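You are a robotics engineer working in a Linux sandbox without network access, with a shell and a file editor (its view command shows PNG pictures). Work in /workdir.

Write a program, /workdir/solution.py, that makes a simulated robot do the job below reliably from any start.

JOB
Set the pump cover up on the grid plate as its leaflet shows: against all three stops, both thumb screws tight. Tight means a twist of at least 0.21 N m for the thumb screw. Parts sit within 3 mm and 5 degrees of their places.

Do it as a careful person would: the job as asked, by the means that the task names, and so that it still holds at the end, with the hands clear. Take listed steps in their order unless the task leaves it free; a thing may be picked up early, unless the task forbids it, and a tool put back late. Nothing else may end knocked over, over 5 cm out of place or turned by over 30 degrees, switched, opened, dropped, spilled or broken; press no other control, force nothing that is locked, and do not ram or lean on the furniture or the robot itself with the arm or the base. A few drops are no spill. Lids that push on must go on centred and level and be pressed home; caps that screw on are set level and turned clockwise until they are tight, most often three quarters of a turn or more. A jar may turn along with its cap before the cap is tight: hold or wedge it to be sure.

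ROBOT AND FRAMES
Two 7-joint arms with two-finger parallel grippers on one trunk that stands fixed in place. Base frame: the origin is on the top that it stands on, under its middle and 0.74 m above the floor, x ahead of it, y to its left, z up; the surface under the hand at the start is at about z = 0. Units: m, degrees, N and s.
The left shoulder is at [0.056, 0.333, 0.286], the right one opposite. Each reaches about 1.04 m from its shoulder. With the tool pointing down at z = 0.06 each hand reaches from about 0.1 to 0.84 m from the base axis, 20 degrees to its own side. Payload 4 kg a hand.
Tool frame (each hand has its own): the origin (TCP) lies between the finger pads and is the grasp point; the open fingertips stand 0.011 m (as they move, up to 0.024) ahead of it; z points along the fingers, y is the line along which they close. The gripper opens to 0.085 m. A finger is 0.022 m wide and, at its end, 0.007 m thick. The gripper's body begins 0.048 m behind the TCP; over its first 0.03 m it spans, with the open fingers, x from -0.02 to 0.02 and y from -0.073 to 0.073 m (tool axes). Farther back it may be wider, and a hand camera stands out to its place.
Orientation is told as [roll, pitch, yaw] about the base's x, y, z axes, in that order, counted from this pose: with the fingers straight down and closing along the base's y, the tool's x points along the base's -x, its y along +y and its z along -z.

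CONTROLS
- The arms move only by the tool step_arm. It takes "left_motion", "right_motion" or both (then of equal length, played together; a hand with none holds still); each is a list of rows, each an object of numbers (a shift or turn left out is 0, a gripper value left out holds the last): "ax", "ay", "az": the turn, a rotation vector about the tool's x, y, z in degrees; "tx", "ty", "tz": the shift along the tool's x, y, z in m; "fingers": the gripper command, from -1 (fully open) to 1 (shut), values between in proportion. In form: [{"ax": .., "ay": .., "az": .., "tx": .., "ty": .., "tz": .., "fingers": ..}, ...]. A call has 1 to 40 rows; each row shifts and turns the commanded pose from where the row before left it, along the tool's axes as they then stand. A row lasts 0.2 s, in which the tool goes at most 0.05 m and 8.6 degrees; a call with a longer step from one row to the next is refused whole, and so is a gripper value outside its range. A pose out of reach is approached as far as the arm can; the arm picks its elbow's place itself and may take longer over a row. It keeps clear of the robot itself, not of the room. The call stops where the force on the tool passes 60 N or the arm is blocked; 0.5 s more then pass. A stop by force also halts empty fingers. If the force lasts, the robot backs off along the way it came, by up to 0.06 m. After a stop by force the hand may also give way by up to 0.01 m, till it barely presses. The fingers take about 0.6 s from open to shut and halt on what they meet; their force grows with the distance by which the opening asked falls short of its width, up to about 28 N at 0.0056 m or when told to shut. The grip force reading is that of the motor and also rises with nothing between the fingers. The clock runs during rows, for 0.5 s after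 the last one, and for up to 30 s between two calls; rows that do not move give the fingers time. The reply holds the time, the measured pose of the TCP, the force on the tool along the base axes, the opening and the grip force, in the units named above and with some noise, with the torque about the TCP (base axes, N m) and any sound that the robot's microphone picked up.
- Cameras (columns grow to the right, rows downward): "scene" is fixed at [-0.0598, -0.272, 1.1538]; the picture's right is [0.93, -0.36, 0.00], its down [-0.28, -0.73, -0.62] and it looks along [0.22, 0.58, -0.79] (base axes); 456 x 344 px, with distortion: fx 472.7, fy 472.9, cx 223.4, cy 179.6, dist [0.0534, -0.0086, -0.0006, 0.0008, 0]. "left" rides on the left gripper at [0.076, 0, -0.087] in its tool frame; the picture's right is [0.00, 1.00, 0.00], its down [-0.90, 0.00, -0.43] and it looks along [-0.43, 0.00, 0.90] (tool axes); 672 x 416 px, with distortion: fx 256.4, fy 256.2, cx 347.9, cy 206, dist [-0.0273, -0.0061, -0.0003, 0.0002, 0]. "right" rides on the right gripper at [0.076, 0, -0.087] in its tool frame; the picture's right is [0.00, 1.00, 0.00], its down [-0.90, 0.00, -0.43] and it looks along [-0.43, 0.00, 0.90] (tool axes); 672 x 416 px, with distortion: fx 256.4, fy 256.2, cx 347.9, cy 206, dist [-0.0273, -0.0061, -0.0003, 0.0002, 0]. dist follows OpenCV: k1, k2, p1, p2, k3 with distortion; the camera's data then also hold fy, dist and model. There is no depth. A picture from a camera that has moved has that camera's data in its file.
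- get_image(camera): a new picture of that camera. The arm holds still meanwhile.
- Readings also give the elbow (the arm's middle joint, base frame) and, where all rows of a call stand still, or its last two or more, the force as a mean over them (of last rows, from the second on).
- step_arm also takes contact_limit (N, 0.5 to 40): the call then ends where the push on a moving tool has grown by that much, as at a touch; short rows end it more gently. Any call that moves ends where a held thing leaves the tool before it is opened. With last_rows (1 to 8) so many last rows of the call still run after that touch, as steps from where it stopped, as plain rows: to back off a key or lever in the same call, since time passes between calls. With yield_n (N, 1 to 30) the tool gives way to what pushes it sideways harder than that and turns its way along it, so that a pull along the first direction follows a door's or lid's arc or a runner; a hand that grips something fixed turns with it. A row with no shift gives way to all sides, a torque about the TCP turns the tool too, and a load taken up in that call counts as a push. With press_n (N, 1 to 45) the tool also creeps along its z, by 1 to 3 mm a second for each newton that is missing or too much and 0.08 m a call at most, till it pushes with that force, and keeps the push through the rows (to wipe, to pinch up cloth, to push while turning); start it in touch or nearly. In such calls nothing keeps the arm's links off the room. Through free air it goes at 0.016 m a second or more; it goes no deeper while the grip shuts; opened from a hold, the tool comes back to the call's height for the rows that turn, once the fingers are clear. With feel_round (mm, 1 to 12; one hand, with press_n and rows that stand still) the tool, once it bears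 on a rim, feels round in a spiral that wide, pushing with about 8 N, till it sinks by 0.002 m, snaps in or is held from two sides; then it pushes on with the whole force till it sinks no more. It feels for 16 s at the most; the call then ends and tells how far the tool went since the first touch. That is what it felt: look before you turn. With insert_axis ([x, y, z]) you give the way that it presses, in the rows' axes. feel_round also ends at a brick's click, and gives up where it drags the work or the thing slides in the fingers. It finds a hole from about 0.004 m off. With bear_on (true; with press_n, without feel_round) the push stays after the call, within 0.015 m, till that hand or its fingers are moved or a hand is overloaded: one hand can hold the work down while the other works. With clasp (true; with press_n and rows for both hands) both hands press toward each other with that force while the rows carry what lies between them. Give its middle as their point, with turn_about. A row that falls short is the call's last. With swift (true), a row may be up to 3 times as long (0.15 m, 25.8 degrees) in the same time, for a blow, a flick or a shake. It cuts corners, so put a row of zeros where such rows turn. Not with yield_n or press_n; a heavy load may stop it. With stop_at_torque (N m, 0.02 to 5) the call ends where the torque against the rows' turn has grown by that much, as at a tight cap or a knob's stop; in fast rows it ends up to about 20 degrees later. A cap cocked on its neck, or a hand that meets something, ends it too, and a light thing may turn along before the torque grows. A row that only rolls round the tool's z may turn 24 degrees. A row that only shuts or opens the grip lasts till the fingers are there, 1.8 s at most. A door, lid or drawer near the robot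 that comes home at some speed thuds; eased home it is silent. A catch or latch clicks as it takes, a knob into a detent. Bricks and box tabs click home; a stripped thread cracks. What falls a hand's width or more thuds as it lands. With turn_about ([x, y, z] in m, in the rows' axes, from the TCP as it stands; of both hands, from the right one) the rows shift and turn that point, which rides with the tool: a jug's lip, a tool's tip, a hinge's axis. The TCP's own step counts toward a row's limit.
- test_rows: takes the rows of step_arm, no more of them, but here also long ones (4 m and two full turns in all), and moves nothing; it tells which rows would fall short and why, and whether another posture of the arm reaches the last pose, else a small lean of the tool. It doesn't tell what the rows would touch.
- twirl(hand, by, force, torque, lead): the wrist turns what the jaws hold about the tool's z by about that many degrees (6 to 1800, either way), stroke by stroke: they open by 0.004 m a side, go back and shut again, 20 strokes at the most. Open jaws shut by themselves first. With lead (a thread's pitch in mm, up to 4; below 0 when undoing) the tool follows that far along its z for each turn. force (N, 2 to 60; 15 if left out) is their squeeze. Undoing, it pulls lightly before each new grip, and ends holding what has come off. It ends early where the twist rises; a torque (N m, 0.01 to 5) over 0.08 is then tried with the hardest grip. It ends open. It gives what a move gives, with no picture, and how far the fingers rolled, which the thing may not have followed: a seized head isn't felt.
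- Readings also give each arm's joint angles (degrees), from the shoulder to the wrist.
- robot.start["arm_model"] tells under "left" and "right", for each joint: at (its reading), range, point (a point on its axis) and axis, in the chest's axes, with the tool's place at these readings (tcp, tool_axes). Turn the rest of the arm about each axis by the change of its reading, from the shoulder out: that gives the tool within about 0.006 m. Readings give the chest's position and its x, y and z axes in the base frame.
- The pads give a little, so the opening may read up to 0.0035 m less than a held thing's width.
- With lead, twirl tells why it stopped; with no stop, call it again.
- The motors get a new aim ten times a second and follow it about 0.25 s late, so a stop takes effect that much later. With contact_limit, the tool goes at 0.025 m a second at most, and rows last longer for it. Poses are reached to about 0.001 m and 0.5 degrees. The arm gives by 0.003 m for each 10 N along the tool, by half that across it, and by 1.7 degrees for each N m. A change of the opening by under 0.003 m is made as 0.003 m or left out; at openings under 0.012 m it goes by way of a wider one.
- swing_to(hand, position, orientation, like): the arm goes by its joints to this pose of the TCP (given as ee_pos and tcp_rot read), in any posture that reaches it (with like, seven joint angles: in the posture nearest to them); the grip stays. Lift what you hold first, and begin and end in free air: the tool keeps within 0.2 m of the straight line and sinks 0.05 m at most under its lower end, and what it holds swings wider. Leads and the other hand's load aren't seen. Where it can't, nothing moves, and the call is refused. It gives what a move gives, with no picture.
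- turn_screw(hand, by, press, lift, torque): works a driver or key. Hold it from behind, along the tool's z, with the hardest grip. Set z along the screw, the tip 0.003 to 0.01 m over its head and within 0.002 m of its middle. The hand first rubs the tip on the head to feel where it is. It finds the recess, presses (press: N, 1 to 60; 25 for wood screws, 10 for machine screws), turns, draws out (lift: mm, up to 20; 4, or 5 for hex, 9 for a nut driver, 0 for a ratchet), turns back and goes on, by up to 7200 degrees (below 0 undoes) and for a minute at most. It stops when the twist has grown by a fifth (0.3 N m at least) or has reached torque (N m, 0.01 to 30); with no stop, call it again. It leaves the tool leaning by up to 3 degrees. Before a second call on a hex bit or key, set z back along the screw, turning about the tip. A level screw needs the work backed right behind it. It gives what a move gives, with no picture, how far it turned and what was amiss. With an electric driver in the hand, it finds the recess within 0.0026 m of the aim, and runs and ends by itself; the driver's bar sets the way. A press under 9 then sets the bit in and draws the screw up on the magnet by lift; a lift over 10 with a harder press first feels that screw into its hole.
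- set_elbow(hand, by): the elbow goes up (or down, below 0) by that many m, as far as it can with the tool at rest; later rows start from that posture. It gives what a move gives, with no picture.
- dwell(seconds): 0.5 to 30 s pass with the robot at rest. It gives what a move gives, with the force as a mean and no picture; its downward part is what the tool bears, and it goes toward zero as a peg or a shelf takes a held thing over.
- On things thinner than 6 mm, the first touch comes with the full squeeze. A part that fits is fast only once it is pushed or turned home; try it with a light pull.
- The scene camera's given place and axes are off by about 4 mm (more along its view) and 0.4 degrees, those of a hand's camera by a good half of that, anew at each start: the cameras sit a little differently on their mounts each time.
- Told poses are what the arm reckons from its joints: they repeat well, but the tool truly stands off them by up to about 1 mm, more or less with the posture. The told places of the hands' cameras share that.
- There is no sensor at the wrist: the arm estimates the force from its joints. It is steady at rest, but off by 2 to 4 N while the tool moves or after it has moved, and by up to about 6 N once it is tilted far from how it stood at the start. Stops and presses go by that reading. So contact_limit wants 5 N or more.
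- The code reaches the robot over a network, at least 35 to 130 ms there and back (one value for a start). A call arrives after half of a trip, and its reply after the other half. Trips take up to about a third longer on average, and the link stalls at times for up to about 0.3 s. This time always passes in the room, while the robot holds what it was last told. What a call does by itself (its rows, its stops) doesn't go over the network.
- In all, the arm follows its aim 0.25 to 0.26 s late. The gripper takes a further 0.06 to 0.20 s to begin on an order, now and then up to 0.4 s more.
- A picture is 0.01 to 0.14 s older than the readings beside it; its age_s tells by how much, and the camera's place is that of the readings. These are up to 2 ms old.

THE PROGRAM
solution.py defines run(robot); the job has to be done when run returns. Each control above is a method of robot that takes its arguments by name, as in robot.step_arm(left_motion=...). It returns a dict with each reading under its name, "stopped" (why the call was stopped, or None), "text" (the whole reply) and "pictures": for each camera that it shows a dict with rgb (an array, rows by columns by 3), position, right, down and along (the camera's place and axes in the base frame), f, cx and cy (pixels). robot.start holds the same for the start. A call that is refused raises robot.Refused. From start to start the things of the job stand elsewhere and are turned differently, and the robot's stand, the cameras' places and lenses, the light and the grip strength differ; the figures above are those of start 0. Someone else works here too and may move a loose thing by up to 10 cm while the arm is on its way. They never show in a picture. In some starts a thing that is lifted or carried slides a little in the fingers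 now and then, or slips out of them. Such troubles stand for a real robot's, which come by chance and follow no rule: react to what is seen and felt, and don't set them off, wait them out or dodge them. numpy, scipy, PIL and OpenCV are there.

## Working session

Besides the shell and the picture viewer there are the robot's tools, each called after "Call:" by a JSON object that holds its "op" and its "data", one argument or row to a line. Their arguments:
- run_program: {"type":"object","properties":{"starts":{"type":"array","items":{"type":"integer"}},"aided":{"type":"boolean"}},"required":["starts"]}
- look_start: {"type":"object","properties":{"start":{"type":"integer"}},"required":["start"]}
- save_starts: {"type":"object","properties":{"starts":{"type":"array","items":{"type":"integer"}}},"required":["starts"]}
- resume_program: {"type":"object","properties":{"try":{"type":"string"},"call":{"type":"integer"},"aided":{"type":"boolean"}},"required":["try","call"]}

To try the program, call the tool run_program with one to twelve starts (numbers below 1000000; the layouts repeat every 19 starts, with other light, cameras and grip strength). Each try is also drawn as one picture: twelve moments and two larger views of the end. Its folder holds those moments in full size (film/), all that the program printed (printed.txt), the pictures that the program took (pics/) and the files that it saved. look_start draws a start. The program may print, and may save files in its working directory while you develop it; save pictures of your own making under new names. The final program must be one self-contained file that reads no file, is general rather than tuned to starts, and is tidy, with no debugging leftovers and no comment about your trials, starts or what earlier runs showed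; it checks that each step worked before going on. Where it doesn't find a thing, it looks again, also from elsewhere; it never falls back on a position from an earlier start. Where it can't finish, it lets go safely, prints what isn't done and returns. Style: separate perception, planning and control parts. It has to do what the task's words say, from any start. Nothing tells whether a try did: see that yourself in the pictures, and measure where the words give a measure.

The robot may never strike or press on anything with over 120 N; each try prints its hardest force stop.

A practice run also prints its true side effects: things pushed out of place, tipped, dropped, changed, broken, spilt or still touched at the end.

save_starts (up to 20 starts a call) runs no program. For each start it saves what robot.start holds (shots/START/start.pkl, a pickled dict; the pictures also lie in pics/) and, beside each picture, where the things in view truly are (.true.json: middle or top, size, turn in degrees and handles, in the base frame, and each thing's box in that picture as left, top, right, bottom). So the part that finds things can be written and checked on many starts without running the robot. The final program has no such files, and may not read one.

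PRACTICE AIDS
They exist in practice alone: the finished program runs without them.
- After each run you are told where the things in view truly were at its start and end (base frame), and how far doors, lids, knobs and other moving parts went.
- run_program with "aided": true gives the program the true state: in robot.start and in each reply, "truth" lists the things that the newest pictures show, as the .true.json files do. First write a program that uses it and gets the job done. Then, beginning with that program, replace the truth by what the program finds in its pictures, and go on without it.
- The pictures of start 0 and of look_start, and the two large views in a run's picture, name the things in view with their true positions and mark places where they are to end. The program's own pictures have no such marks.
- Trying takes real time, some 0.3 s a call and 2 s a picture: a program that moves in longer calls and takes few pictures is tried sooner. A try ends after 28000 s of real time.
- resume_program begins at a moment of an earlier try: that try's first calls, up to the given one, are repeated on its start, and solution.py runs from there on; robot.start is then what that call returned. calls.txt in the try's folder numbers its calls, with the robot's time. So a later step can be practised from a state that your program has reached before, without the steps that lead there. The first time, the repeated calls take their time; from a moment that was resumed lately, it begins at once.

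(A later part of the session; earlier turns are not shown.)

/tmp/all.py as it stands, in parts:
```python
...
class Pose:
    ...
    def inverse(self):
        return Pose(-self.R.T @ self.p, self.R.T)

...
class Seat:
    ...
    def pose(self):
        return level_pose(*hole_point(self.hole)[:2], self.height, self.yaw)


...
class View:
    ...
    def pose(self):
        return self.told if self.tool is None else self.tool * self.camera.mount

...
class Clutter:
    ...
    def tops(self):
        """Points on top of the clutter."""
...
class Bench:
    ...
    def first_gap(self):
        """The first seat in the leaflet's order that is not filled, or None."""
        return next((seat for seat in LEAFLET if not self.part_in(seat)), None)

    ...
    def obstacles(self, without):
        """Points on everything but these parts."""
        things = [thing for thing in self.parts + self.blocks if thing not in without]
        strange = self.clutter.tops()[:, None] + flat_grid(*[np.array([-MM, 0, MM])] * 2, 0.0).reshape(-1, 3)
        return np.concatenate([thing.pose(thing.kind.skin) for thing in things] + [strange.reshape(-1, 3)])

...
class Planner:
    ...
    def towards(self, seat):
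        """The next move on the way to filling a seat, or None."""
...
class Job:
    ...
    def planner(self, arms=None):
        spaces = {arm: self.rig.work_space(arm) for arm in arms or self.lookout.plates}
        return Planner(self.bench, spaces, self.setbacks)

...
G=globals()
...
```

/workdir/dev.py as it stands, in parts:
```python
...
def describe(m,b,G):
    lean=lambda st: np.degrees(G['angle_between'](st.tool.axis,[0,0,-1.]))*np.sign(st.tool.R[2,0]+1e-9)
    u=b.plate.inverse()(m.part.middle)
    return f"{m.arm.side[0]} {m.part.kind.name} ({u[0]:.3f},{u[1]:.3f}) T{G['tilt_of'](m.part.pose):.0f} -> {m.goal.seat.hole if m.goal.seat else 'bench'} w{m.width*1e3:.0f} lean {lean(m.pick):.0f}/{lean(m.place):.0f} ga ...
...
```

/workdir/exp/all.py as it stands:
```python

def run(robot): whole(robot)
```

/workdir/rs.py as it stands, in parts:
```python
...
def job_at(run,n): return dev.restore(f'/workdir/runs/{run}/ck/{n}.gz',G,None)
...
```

```bash
cd /workdir && grep -v '^  #' runs/013_start6/trace.txt | grep -vE 'TEXT|^\[identify|^\[in_hand.*like (0\.[6-9]|1\.)' | cut -c1-260 | head -120
```

```text
[calibrate 0.5s] left ([0.3129, 0.42, 0.0152], -89.94) mount d[2.3, -0.6, -2.9] r[-0.1, -0.1, -0.1]
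[calibrate 0.4s] right ([0.313, 0.4198, 0.016], -90.0) mount d[-0.7, -0.1, -0.2] r[-0.1, -0.3, 0.1]
[take_stock 19.7s] 20 views, 2 holders; rest [-340, 29, 6] T0; rest [-239, 159, 6] T0; rest [-81, 133, -6] T180; stop [-138, 140, -9] T90; stop [-256, -141, 16] T0; stop [-201, -212, 16] T0;  post [117, 103, -7] T90;  post [190, 136, -8] T90; cover [56, 164, -
== CK 47 rest at hole (-1, 1)
[towards 2.1s] l rest (-0.239,0.159) T0 -> (-1, 1) w20 lean 0/0 gap 8.0/8.0 cost 1.6
[sighted 1.4s] l rest (-0.238,0.158) T0 -> (-1, 1) w20 lean -0/0 gap 8.0/8.0 cost 1.5
PRINT Setback: the fingers do not hold the rest.
[search_near 0.4s] rest [-340, 29, 6] T0; rest [-81, 133, -6] T180; stop [-138, 140, -9] T90; stop [-256, -141, 16] T0; stop [-201, -212, 16] T0;  post [117, 103, -7] T90;  post [190, 136, -8] T90; cover [56, 164, -8] T0; strap [-40, 137, -11] T0; strap [248, 
== CK 72 rest at hole (-1, 1)
[towards 1.6s] l rest (-0.340,0.029) T0 -> (-1, 1) w20 lean -30/-30 gap 8.0/8.0 cost 3.4
[sighted 1.7s] l rest (-0.337,0.029) T0 -> (-1, 1) w20 lean -15/-15 gap 8.0/8.0 cost 3.0
[release 0.1s] ended d[0.5, -0.0, 0.1] r[0.2, -0.0, 0.0]
== CK 98 rest at hole (-1, -1)
[towards 14.8s] l rest (-0.081,0.133) T180 -> bench w20 lean -30/60 gap 5.5/8.0 cost 9.5
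[sighted 2.0s] l rest (-0.081,0.132) T180 -> bench w20 lean -30/60 gap 7.8/8.0 cost 5.9
[release 0.1s] ended d[0.6, -1.4, 0.3] r[-0.1, 0.1, -1.1]
== CK 127 rest at hole (-1, -1)
[towards 1.0s] l rest (-0.079,-0.179) T90 -> (-1, -1) w20 lean 45/-45 gap 8.0/8.0 cost 6.9
[sighted 1.8s] NONE
== CK 138 rest at hole (-1, -1)
[towards 19.6s] l rest (-0.167,0.115) T172 -> bench w20 lean 49/-45 gap 3.5/5.5 cost 11.3
[sighted 1.6s] l rest (-0.166,0.114) T177 -> bench w20 lean 42/-45 gap 3.5/5.5 cost 6.8
[still_there 0.0s] rest d[-0.7, 1.6, -0.1] r[-0.0, -0.0, -0.3] like 0.52 agree 0.64
[release 0.1s] ended d[-0.3, 2.3, -0.1] r[0.1, -0.1, -0.2]
== CK 165 rest at hole (-1, -1)
[towards 1.3s] l rest (-0.132,-0.280) T90 -> (-1, -1) w20 lean -30/60 gap 8.0/8.0 cost 6.5
[sighted 2.2s] l rest (-0.131,-0.280) T90 -> (-1, -1) w20 lean 60/-30 gap 2.0/8.0 cost 8.4
[in_hand 0.0s] d[1.4, 0.0, 0.3] r[0.0, -0.0, -0.0] like 0.59 agree 0.69
[release 0.1s] ended d[0.1, 0.7, 0.2] r[0.1, -0.1, 0.2]
== CK 194 rest at hole (1, 0)
[towards 12.1s] NONE
[take_stock 18.6s] 12 views, 2 holders; rest [-79, -180, -8] T90; stop [-138, 141, -9] T90; stop [-202, -213, 14] T0; stop [-256, -141, 15] T0;  post [117, 104, -8] T90;  post [190, 137, -9] T90; cover [56, 165, -10] T0; strap [-41, 138, -11] T0; strap [248, 1
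== CK 222 rest at hole (1, 0)
[towards 13.2s] l rest (-0.079,-0.180) T90 -> bench w20 lean 45/45 gap 8.0/8.0 cost 11.6
[sighted 1.7s] l rest (-0.078,-0.180) T90 -> bench w20 lean 45/45 gap 8.0/8.0 cost 5.0
[release 0.1s] ended d[-2.4, -1.7, 0.2] r[-0.1, -0.3, -0.1]
== CK 248 rest at hole (1, 0)
[towards 12.5s] NONE
[take_stock 15.5s] 12 views, 2 holders; rest [-78, -183, -5] T90; stop [-137, 139, -7] T90; stop [-201, -213, 16] T0; stop [-255, -142, 15] T0;  post [117, 102, -7] T90;  post [190, 135, -6] T90; cover [56, 163, -8] T0; strap [-40, 137, -10] T0; strap [249, 16
== CK 279 rest at hole (1, 0)
[towards 1.1s] l rest (-0.078,-0.183) T90 -> (1, 0) w20 lean 60/-30 gap 8.0/8.0 cost 7.2
[sighted 1.9s] l rest (-0.079,-0.181) T90 -> (1, 0) w20 lean 60/-30 gap 8.0/8.0 cost 7.3
[release 0.1s] ended d[0.4, -0.0, -0.2] r[-0.1, 0.0, -0.0]
== CK 304 stop at hole (-2, 1)
[towards 2.1s] l stop (-0.255,-0.142) T0 -> (-2, 1) w16 lean 0/0 gap 8.0/8.0 cost 1.5
[sighted 1.3s] l stop (-0.254,-0.140) T0 -> (-2, 1) w16 lean -0/0 gap 8.0/8.0 cost 1.3
[release 0.1s] ended d[0.6, 0.3, 0.0] r[-0.0, -0.4, -0.3]
== CK 327 stop at hole (-1, 2)
[towards 1.5s] l stop (-0.201,-0.213) T0 -> (-1, 2) w16 lean 0/0 gap 8.0/8.0 cost 2.0
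[sighted 1.6s] l stop (-0.201,-0.211) T0 -> (-1, 2) w16 lean -0/0 gap 8.0/8.0 cost 1.9
[release 0.1s] ended d[0.4, 0.1, -0.1] r[-0.1, 0.2, -0.1]
== CK 349 stop at hole (1, 2)
[towards 23.3s] NONE
[take_stock 14.7s] 12 views, 2 holders; stop [-136, 139, -9] T90;  post [118, 101, -8] T90;  post [190, 135, -5] T90; cover [58, 164, -9] T0; strap [-40, 138, -9] T0; strap [250, 165, -11] T0; screw [250, 23, 50] T0; screw [143, 2, -3] T80; tower [233, -83, 46
== CK 376 stop at hole (1, 2)
[towards 16.1s] l stop (-0.136,0.139) T90 -> bench w16 lean -0/0 gap 8.0/8.0 cost 4.8
[sighted 2.1s] l stop (-0.136,0.139) T90 -> bench w16 lean -0/0 gap 8.0/8.0 cost 2.2
[release 0.1s] ended d[-0.9, 1.5, 0.1] r[-0.1, -0.0, -0.0]
== CK 403 stop at hole (1, 2)
[towards 1.4s] l stop (-0.212,-0.181) T90 -> (1, 2) w16 lean 45/-45 gap 8.0/8.0 cost 5.5
[sighted 1.7s] l stop (-0.211,-0.181) T90 -> (1, 2) w16 lean -30/60 gap 8.0/8.0 cost 5.6
[in_hand 0.0s] d[0.1, 0.1, 0.1] r[-0.0, -0.1, -0.1] like 0.56 agree 0.73
[release 0.1s] ended d[0.3, -0.1, -0.1] r[-0.0, 0.1, -0.1]
== CK 432 heel post at hole (-3, 0)
[towards 2.0s] l heel post (0.118,0.101) T90 -> (-3, 0) w18 lean 45/-45 gap 2.0/8.0 cost 7.7
[sighted 2.4s] NONE
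== CK 443 heel post at hole (-3, 0)
[towards 5.3s] l cover (0.058,0.164) T0 -> bench w34 lean -0/0 gap 8.0/8.0 cost 5.3
[sighted 2.1s] l cover (0.057,0.164) T0 -> bench w34 lean 0/0 gap 8.0/8.0 cost 2.4
[in_hand 0.1s] d[0.3, 0.2, -0.1] r[-0.0, 0.0, -0.1] like 0.47 agree 0.52
[in_hand 0.5s] d[-0.0, 0.1, 0.3] r[-0.0, -0.0, 0.0] like 0.45 agree 0.48
[release 0.1s] ended d[-0.3, -0.0, 0.2] r[-0.0, 0.0, 0.2]
== CK 469 heel post at hole (-3, 0)
[towards 1.7s] l heel post (0.116,0.102) T90 -> (-3, 0) w18 lean -30/60 gap 7.5/8.0 cost 6.2
[sighted 2.6s] l heel post (0.118,0.102) T90 -> (-3, 0) w18 lean -30/60 gap 8.0/8.0 cost 6.2
[release 0.1s] ended d[-0.4, -0.0, 0.3] r[0.0, 0.3, -0.1]
== CK 496 heel post at hole (3, 0)
[towards 6.6s] r heel post (0.190,0.135) T90 -> bench w18 lean 0/0 gap 5.0/8.0 cost 5.3
[sighted 2.2s] r heel post (0.190,0.135) T90 -> bench w18 lean 0/0 gap 6.0/8.0 cost 2.6
[release 0.1s] ended d[0.6, 0.2, 0.1] r[-0.0, 0.1, 0.3]
== CK 525 heel post at hole (3, 0)
[towards 1.0s] r heel post (0.260,-0.219) T90 -> (3, 0) w18 lean -30/60 gap 8.0/8.0 cost 6.7
[sighted 3.3s] r heel post (0.260,-0.219) T90 -> (3, 0) w18 lean -30/60 gap 7.5/8.0 cost 6.5
[release 0.1s] ended d[-0.6, -0.1, 0.3] r[-0.2, 0.2, -0.1]
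== CK 554 cover at hole (0, 0)
[towards 0.6s] l cover (-0.150,-0.180) T0 -> (0, 0) w34 lean 0/0 gap 8.0/8.0 cost 3.0
[sighted 2.3s] l cover (-0.151,-0.180) T0 -> (0, 0) w34 lean -0/0 gap 8.0/8.0 cost 2.7
[in_hand 0.1s] d[-0.3, 0.1, 0.1] r[-0.1, 0.1, 0.1] like 0.43 agree 0.45
[in_hand 0.4s] d[0.0, 0.1, -0.3] r[0.0, 0.0, -0.0] like 0.52 agree 0.50
[release 0.2s] ended d[0.4, 1.0, 0.0] r[0.2, 0.4, -0.0]
[bearing_on_stops 0.0s] [0.52 0.25 0.21]
== CK 582 strap at hole (-2, 0)
[towards 1.7s] l strap (-0.040,0.138) T0 -> (-2, 0) w20 lean 0/0 gap 8.0/4.5 cost 2.9
[sighted 1.3s] l strap (-0.039,0.138) T0 -> (-2, 0) w20 lean 0/0 gap 8.0/4.5 cost 2.8
[release 0.1s] ended d[0.2, 0.6, -0.2] r[0.2, 0.2, 0.4]
== CK 605 strap at hole (2, 0)
[towards 0.7s] l strap (0.250,0.165) T0 -> (2, 0) w20 lean -0/0 gap 8.0/8.0 cost 3.6
[sighted 1.5s] l strap (0.249,0.167) T0 -> (2, 0) w20 lean -0/0 gap 8.0/8.0 cost 3.3
[release 0.1s] ended d[-0.2, 0.0, -0.2] r[0.2, 0.1, -0.1]
== CK 627 thumb screw at hole (-2, 0)
[towards 2.1s] l thumb screw (0.250,0.023) T0 -> (-2, 0) w28 lean -0/0 gap 8.0/8.0 cost 1.6
[sighted 1.3s] l thumb screw (0.250,0.023) T0 -> (-2, 0) w28 lean -0/0 gap 8.0/8.0 cost 1.6
[still_there 0.0s] thumb screw d[-0.4, 0.9, 0.1] r[0.0, -0.1, 0.1] like 0.54 agree 0.68
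[release 0.1s] ended d[-0.4, 1.1, 0.1] r[-0.3, -0.3, -0.1]
== CK 648 thumb screw at hole (2, 0)
[towards 0.7s] r thumb screw (0.143,0.002) T80 -> (2, 0) w28 lean -24/60 gap 2.8/8.0 cost 7.2
[sighted 3.9s] NONE
== CK 662 thumb screw at hole (2, 0)
[towards 1.2s] l thumb screw (0.143,0.004) T80 -> (2, 0) w28 lean -50/30 gap 2.5/8.0 cost 6.7
[sighted 2.9s] NONE
== CK 674 thumb screw at hole (2, 0)
[towards 5.5s] r thumb screw (0.144,0.004) T80 -> bench w8 lean 5/5 gap 4.5/8.0 cost 4.9
[sighted 2.2s] r thumb screw (0.143,0.004) T80 -> bench w8 lean 5/5 gap 4.0/8.0 cost 3.5
[in_hand 0.0s] NONE
[in_hand 0.1s] NONE
[release 0.1s] ended d[1.3, -2.8, -0.2] r[0.1, 0.0, -1.5]
== CK 699 thumb screw at hole (2, 0)
[towards 0.9s] r thumb screw (0.263,-0.219) T80 -> (2, 0) w28 lean 20/-60 gap 8.0/8.0 cost 4.0
[sighted 2.5s] r thumb screw (0.263,-0.220) T80 -> (2, 0) w28 lean 20/-60 gap 8.0/8.0 cost 3.9
[in_hand 0.1s] d[-0.7, 0.0, 1.9] r[-0.0, 0.0, 0.0] like 0.45 agree 0.56
```

```bash
cd /workdir && grep -v '^  #' runs/013_start0/trace.txt | grep -B6 -A8 -E 'PRINT Setback' | cut -c1-260 | head -60; grep -c NOTE runs/013*/trace.txt; grep -h NOTE runs/013*/trace.txt | head
```

```text
[release 0.1s] ended d[0.4, 0.2, -0.0] r[-0.2, -0.0, 0.1]
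== CK 162 stop at hole (1, 2)
[towards 9.6s] l stop (-0.300,-0.053) T90 -> bench w16 lean 0/0 gap 8.0/8.0 cost 5.6
[identify 0.3s] 0.95 T90 d[-0.0, 0.3, 0.0] r[-0.1, -1.2, -0.1]
[sighted 1.8s] l stop (-0.300,-0.053) T90 -> bench w16 lean -15/-15 gap 8.0/8.0 cost 3.2
[in_hand 0.0s] d[-0.3, 0.3, -0.0] r[0.0, 0.0, 0.3] like 0.92 agree 0.87
PRINT Setback: the left hand was stopped: stopped in row 3 (left hand): the held thing left the tool; the commanded pose is now the measured one.
[search_near 0.2s]  post [276, 175, 11] T0;  post [297, 123, 12] T0; cover [14, 142, -8] T0; strap [-185, 163, -11] T0; strap [136, 49, -11] T0; screw [208, -2, 49] T0; screw [263, -13, 49] T0; tower [132, -75, 44] T0; tower [61, -94, 43] T0; stop [-342, -45, 
== CK 189 stop at hole (1, 2)
[towards 1.0s] l stop (-0.342,-0.045) T90 -> (1, 2) w16 lean -30/60 gap 8.0/8.0 cost 6.0
[identify 0.3s] 1.05 T90 d[-0.4, 0.2, -0.5] r[-0.0, -0.0, 0.6]
[sighted 3.4s] l stop (-0.342,-0.046) T90 -> (1, 2) w16 lean -30/60 gap 8.0/8.0 cost 5.8
[in_hand 0.0s] d[-0.3, 0.1, 0.1] r[-0.0, 0.2, -0.0] like 0.56 agree 0.71
[in_hand 0.1s] d[-0.5, 0.1, 0.3] r[0.0, 0.0, 0.0] like 0.83 agree 0.82
[release 0.1s] ended d[0.1, -0.3, -0.1] r[-0.1, -0.0, 0.1]
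--
[release 0.2s] ended d[0.4, -0.3, -0.0] r[0.1, 0.1, 0.3]
== CK 492 tower at hole (3, 2)
[towards 0.8s] l tower (0.132,-0.075) T0 -> (3, 2) w26 lean -15/-15 gap 8.0/8.0 cost 2.5
[identify 0.5s] 0.88 T0 d[-0.2, 0.2, -0.3] r[0.0, -0.0, 60.7]
[sighted 1.5s] l tower (0.132,-0.075) T0 -> (3, 2) w26 lean -15/-15 gap 8.0/8.0 cost 2.4
[in_hand 0.0s] d[-0.2, -0.0, -0.2] r[0.0, -0.0, -0.0] like 0.85 agree 0.65
PRINT Setback: the left hand was stopped: stopped in row 1 (left hand): the held thing left the tool; the commanded pose is now the measured one.
[search_near 6.9s] tower [50, -175, -4] T84 missing []
[inspect 9.9s] rest[-0.3,0.4,0.0]0.2 rest[-0.3,0.5,-0.0]0.1 rest[-0.2,0.4,-0.0]0.2 stop[-0.5,0.5,0.3]0.2 stop[-0.3,0.7,0.4]0.7 stop[0.0,0.4,0.1]0.5 post[0.2,0.2,-0.3]0.3 post[-0.2,0.3,0.3]0.6 cover[-1.2,0.8,-0.1]0.4 strap[0.1,0.4,0.3]0.5 strap[-0.1,-0.2,0.3]1.
== CK 516 tower at hole (3, 2)
[towards 1.0s] l tower (0.050,-0.175) T84 -> (3, 2) w30 lean 39/-45 gap 8.0/8.0 cost 5.8
[identify 0.6s] 0.89 T84 d[0.1, 0.4, 0.1] r[3.2, -0.0, 0.6]
[sighted 1.9s] l tower (0.050,-0.175) T84 -> (3, 2) w30 lean 39/-45 gap 8.0/8.0 cost 5.6
[in_hand 0.0s] d[0.1, 0.0, -0.1] r[-0.0, 0.1, 0.2] like 0.75 agree 0.49
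[in_hand 0.2s] d[-1.1, -0.0, 1.4] r[-0.0, 0.0, 0.0] like 0.93 agree 0.52
runs/013_start0/trace.txt:0
runs/013_start2/trace.txt:0
runs/013_start4/trace.txt:0
runs/013_start5/trace.txt:0
runs/013_start6/trace.txt:0
runs/013_start7/trace.txt:0
```

```bash
cd /workdir && cat > t9.py <<'EOF'
from rs import *
run,ck=sys.argv[1].split('/'); job=job_at(run,int(ck)); b=job.bench
print(G['_loose'](b)); seat=b.first_gap(); print(seat)
P=job.planner()
import functools
def spy(name):
    f=getattr(Planner,name)
    def g(s,part,*a,**k):
        t=time.process_time(); r=f(s,part,*a,**k)
        print('  '*(name=='transfer'),name,part.kind.name,b.plate.inverse()(part.middle).round(3),len(a[0]),'w/o',len(k.get('without',[])),'->',r and dev.describe(r,b,G)+str(b.plate.inverse()(r.goal.pose.p).round(3)),f'{time.process_time()-t:.1f}s')
        return r
    setattr(Planner,name,g)
for n in('transfer','by_way_of','making_room','set_aside'): spy(n)
m=P.towards(seat); print(m and dev.describe(m,b,G))
T=b.plate.inverse()(b.clutter.tops()); T=T[T[:,0]<.3]
im=np.full((900,800,3),255,np.uint8)
pt=lambda p:(int((p[0]+.4)*1000),int((.45-p[1])*1000))
for p in b.plate.inverse()(b.obstacles([]))[::3]: cv2.circle(im,pt(p),0,(150,150,150))
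for p in T: cv2.circle(im,pt(p),1,(0,0,255))
cv2.imwrite('v/a.png',im)
EOF
python t9.py 013_start6/349
```

```text
stop [-137, 139, -7] T90;  post [117, 102, -7] T90;  post [190, 135, -6] T90; cover [56, 163, -8] T0; strap [-40, 137, -10] T0; strap [249, 167, -11] T0; screw [143, 2, -3] T80; screw [250, 22, 48] T0; tower [231, -84, 44] T0; tower [287, -112, 43] T0 missing []
stop at hole (1, 2)
   transfer stop [-0.137  0.139 -0.007] 1 w/o 0 -> None 2.1s
   transfer stop [-0.137  0.139 -0.007] 3 w/o 0 -> None 2.0s
 by_way_of stop [-0.137  0.139 -0.007] 3 w/o 0 -> None 2.0s
   transfer stop [-0.137  0.139 -0.007] 4 w/o 2 -> None 2.3s
   transfer stop [-0.137  0.139 -0.007] 4 w/o 2 -> None 2.4s
   transfer stop [-0.137  0.139 -0.007] 4 w/o 2 -> None 2.3s
   transfer stop [-0.137  0.139 -0.007] 4 w/o 4 -> None 2.4s
 making_room stop [-0.137  0.139 -0.007] 4 w/o 0 -> None 9.4s
   transfer stop [-0.137  0.139 -0.007] 36 w/o 0 -> l stop (-0.137,0.139) T90 -> bench w16 lean 0/0 gap 8.0/8.0 cost 2.1[-0.252 -0.174 -0.008] 0.4s
   transfer stop [-0.28  -0.19  -0.008] 4 w/o 1 -> None 0.1s
   transfer stop [-0.137  0.139 -0.007] 31 w/o 0 -> l stop (-0.137,0.139) T90 -> bench w16 lean 0/0 gap 8.0/8.0 cost 2.2[-0.252 -0.206 -0.008] 0.4s
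   transfer stop [-0.28  -0.19  -0.008] 4 w/o 1 -> None 0.1s
   transfer stop [-0.137  0.139 -0.007] 28 w/o 0 -> l stop (-0.137,0.139) T90 -> bench w16 lean 0/0 gap 8.0/8.0 cost 2.2[-0.182 -0.164 -0.008] 0.3s
   transfer stop [-0.21  -0.18  -0.008] 4 w/o 1 -> None 1.4s
   transfer stop [-0.137  0.139 -0.007] 23 w/o 0 -> l stop (-0.137,0.139) T90 -> bench w16 lean -0/0 gap 8.0/8.0 cost 2.2[-0.308 -0.174 -0.008] 0.4s
   transfer stop [-0.28  -0.19  -0.008] 4 w/o 1 -> None 2.2s
 by_way_of stop [-0.137  0.139 -0.007] 36 w/o 0 -> None 5.3s
None
```

```bash
cd /workdir && sed -n 50,100p src/22_parts.py; grep -h calibrate runs/01[23]*/trace.txt | cut -c18-120
```

```text
def find_edges(view, paint, line, reach):
    """How far along each normal the part's edge is seen, in pixels, and how plainly."""
    ticks = np.arange(-reach - 2, reach + 2.1, 0.5)
    probes = line.pixels[:, None] + ticks[:, None] * line.normals[:, None]
    painted = sample(view.paints[paint], probes) / 255.0
    colours = sample(view.rgb, probes).astype(np.float32)
    falls = painted[:, 1:-7] - painted[:, 7:-1]
    changes = np.linalg.norm(colours[:, 2:-6] - colours[:, 6:-2], axis=-1)
    strength = np.where(line.bare[:, None], changes / (changes + 35), falls)
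    best = (strength * (1 - 0.4 * (ticks[4:-4] / (reach + 0.5)) ** 2)).argmax(1)
    rows = np.arange(len(best))
    across = colours[rows[:, None], best[:, None] + np.arange(9)] ** 2.2
    span = across[:, :1] - across[:, -1:]
    inside = np.clip(((across - across[:, -1:]) * span).sum(-1) / ((span ** 2).sum(-1) + 1), 0, 1)
    offsets = ticks[best + 4] + np.where(line.bare, 0, np.clip(0.5 * inside.sum(1) - 2.25, -1, 1))
    return offsets, np.clip(strength[rows, best], 0, 1)


LOOSE = np.array([0.01, 0.01, 0.01, 0.4, 0.4, 0.4])
ON_BENCH = np.array([0.01, 0.01, 0.0005, 1e-4, 1e-4, 0.2])
HELD_FAST = np.array([0.0008, 0.0003, 0.0005, 0.005, 0.01, 0.01])
SLIDING = np.array([0.0002, 0.0003, 0.003, 0.003, 0.003, 0.003])
SWINGING = np.array([0.002, 0.0003, 0.003, 0.005, 0.05, 0.01])
SET_DOWN = np.array([0.002, 0.002, 0.001, 0.02, 0.02, 0.05])
COARSE, FINE = (9, 6, 4, 2.5), (3, 2, 1.5)


def fit(kind, pose, views, reaches, spread=LOOSE, frame=np.eye(3)):
    """The pose that lays the part's outline on the views. The spread tells how far it is
    expected to shift along and turn about the frame's axes."""
    turn = np.kron(np.eye(2), frame)
    prior = turn @ np.diag(1 / np.asarray(spread) ** 2) @ turn.T
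    moved = np.zeros(6)
    for reach in reaches:
        pivot, rows = pose(kind.middle), []
        for view in views:
            line = outline(kind, pose, view, with_bare=reach < 2.5)
            if len(line.points) > 5:
                offsets, strength = find_edges(view, kind.paint, line, reach)
                local = view.pose.inverse()(line.points)
                slant = -(line.normals * local[:, :2]).sum(1) / local[:, 2]
                pull = np.column_stack([line.normals, slant]) @ view.pose.R.T * view.lens.focal[0] / local[:, 2:]
                weight = ramp(strength, 0.25, 0.7) * np.where(line.bare, 0.5, 1) * 100 / (40 + len(offsets))
                rows.append((np.hstack([pull, np.cross(line.points - pivot, pull)]), offsets, weight))
        if not rows:
            break
        J, offsets, weight = (np.concatenate(column) for column in zip(*rows))
        step = np.zeros(6)
        for width in (reach, reach / 2, reach / 3):
            trust = weight / (1 + ((offsets - J @ step) / width) ** 2) ** 2
right ([0.312, 0.0705, 0.0161], -89.89) mount d[-2.0, 1.3, -1.2] r[-0.1, 0.1, -0.1]
left ([0.3131, 0.0704, 0.016], -89.99) mount d[-0.9, -0.0, 1.8] r[-0.0, -0.1, 0.1]
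left ([0.312, 0.4201, 0.016], -89.92) mount d[-2.5, 0.2, 0.0] r[-0.1, -0.1, 0.1]
right ([0.3124, 0.4193, 0.0158], -89.73) mount d[0.6, -0.6, -2.4] r[0.0, 0.2, -0.1]
right ([0.3127, 0.0699, 0.0158], -90.01) mount d[0.2, -0.6, -4.1] r[0.0, 0.2, 0.1]
left ([0.3129, 0.0699, 0.0154], -89.82) mount d[0.7, -0.0, -1.1] r[-0.0, -0.2, -0.1]
left ([0.3126, 0.4198, 0.0157], -90.0) mount d[2.3, -0.3, -3.1] r[0.0, -0.1, -0.1]
right ([0.3129, 0.4199, 0.0158], -89.96) mount d[-0.8, -0.2, 0.1] r[-0.1, -0.2, 0.1]
left ([0.3129, 0.47, 0.0158], -89.94) mount d[2.3, -1.3, -1.5] r[-0.0, 0.1, -0.2]
right ([0.3131, 0.4695, 0.0159], -90.04) mount d[-0.1, -1.9, -4.2] r[-0.1, -0.1, 0.3]
left ([0.3122, 0.4202, 0.0158], -89.96) mount d[-2.8, 0.4, 0.3] r[-0.1, -0.1, 0.1]
right ([0.3123, 0.4202, 0.0161], -89.93) mount d[0.4, -0.6, -2.8] r[-0.0, 0.3, 0.2]
right ([0.3129, 0.0699, 0.0159], -89.97) mount d[-0.9, 1.3, 0.8] r[-0.1, 0.1, 0.1]
left ([0.3134, 0.0697, 0.0159], -89.97) mount d[2.4, 1.7, -1.6] r[-0.0, -0.0, 0.1]
right ([0.3128, 0.0698, 0.0153], -90.03) mount d[-0.3, -0.2, -4.0] r[0.0, 0.0, 0.0]
left ([0.3126, 0.07, 0.0156], -90.0) mount d[-0.9, 2.0, -4.4] r[-0.3, 0.1, 0.2]
left ([0.3129, 0.42, 0.0152], -89.94) mount d[2.3, -0.6, -2.9] r[-0.1, -0.1, -0.1]
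right ([0.313, 0.4198, 0.016], -90.0) mount d[-0.7, -0.1, -0.2] r[-0.1, -0.3, 0.1]
left ([0.313, 0.37, 0.0162], -89.98) mount d[1.6, -1.0, 0.2] r[-0.2, -0.0, 0.2]
right ([0.3129, 0.3698, 0.016], -90.1) mount d[-2.3, 0.1, 3.1] r[-0.1, -0.1, 0.0]
```

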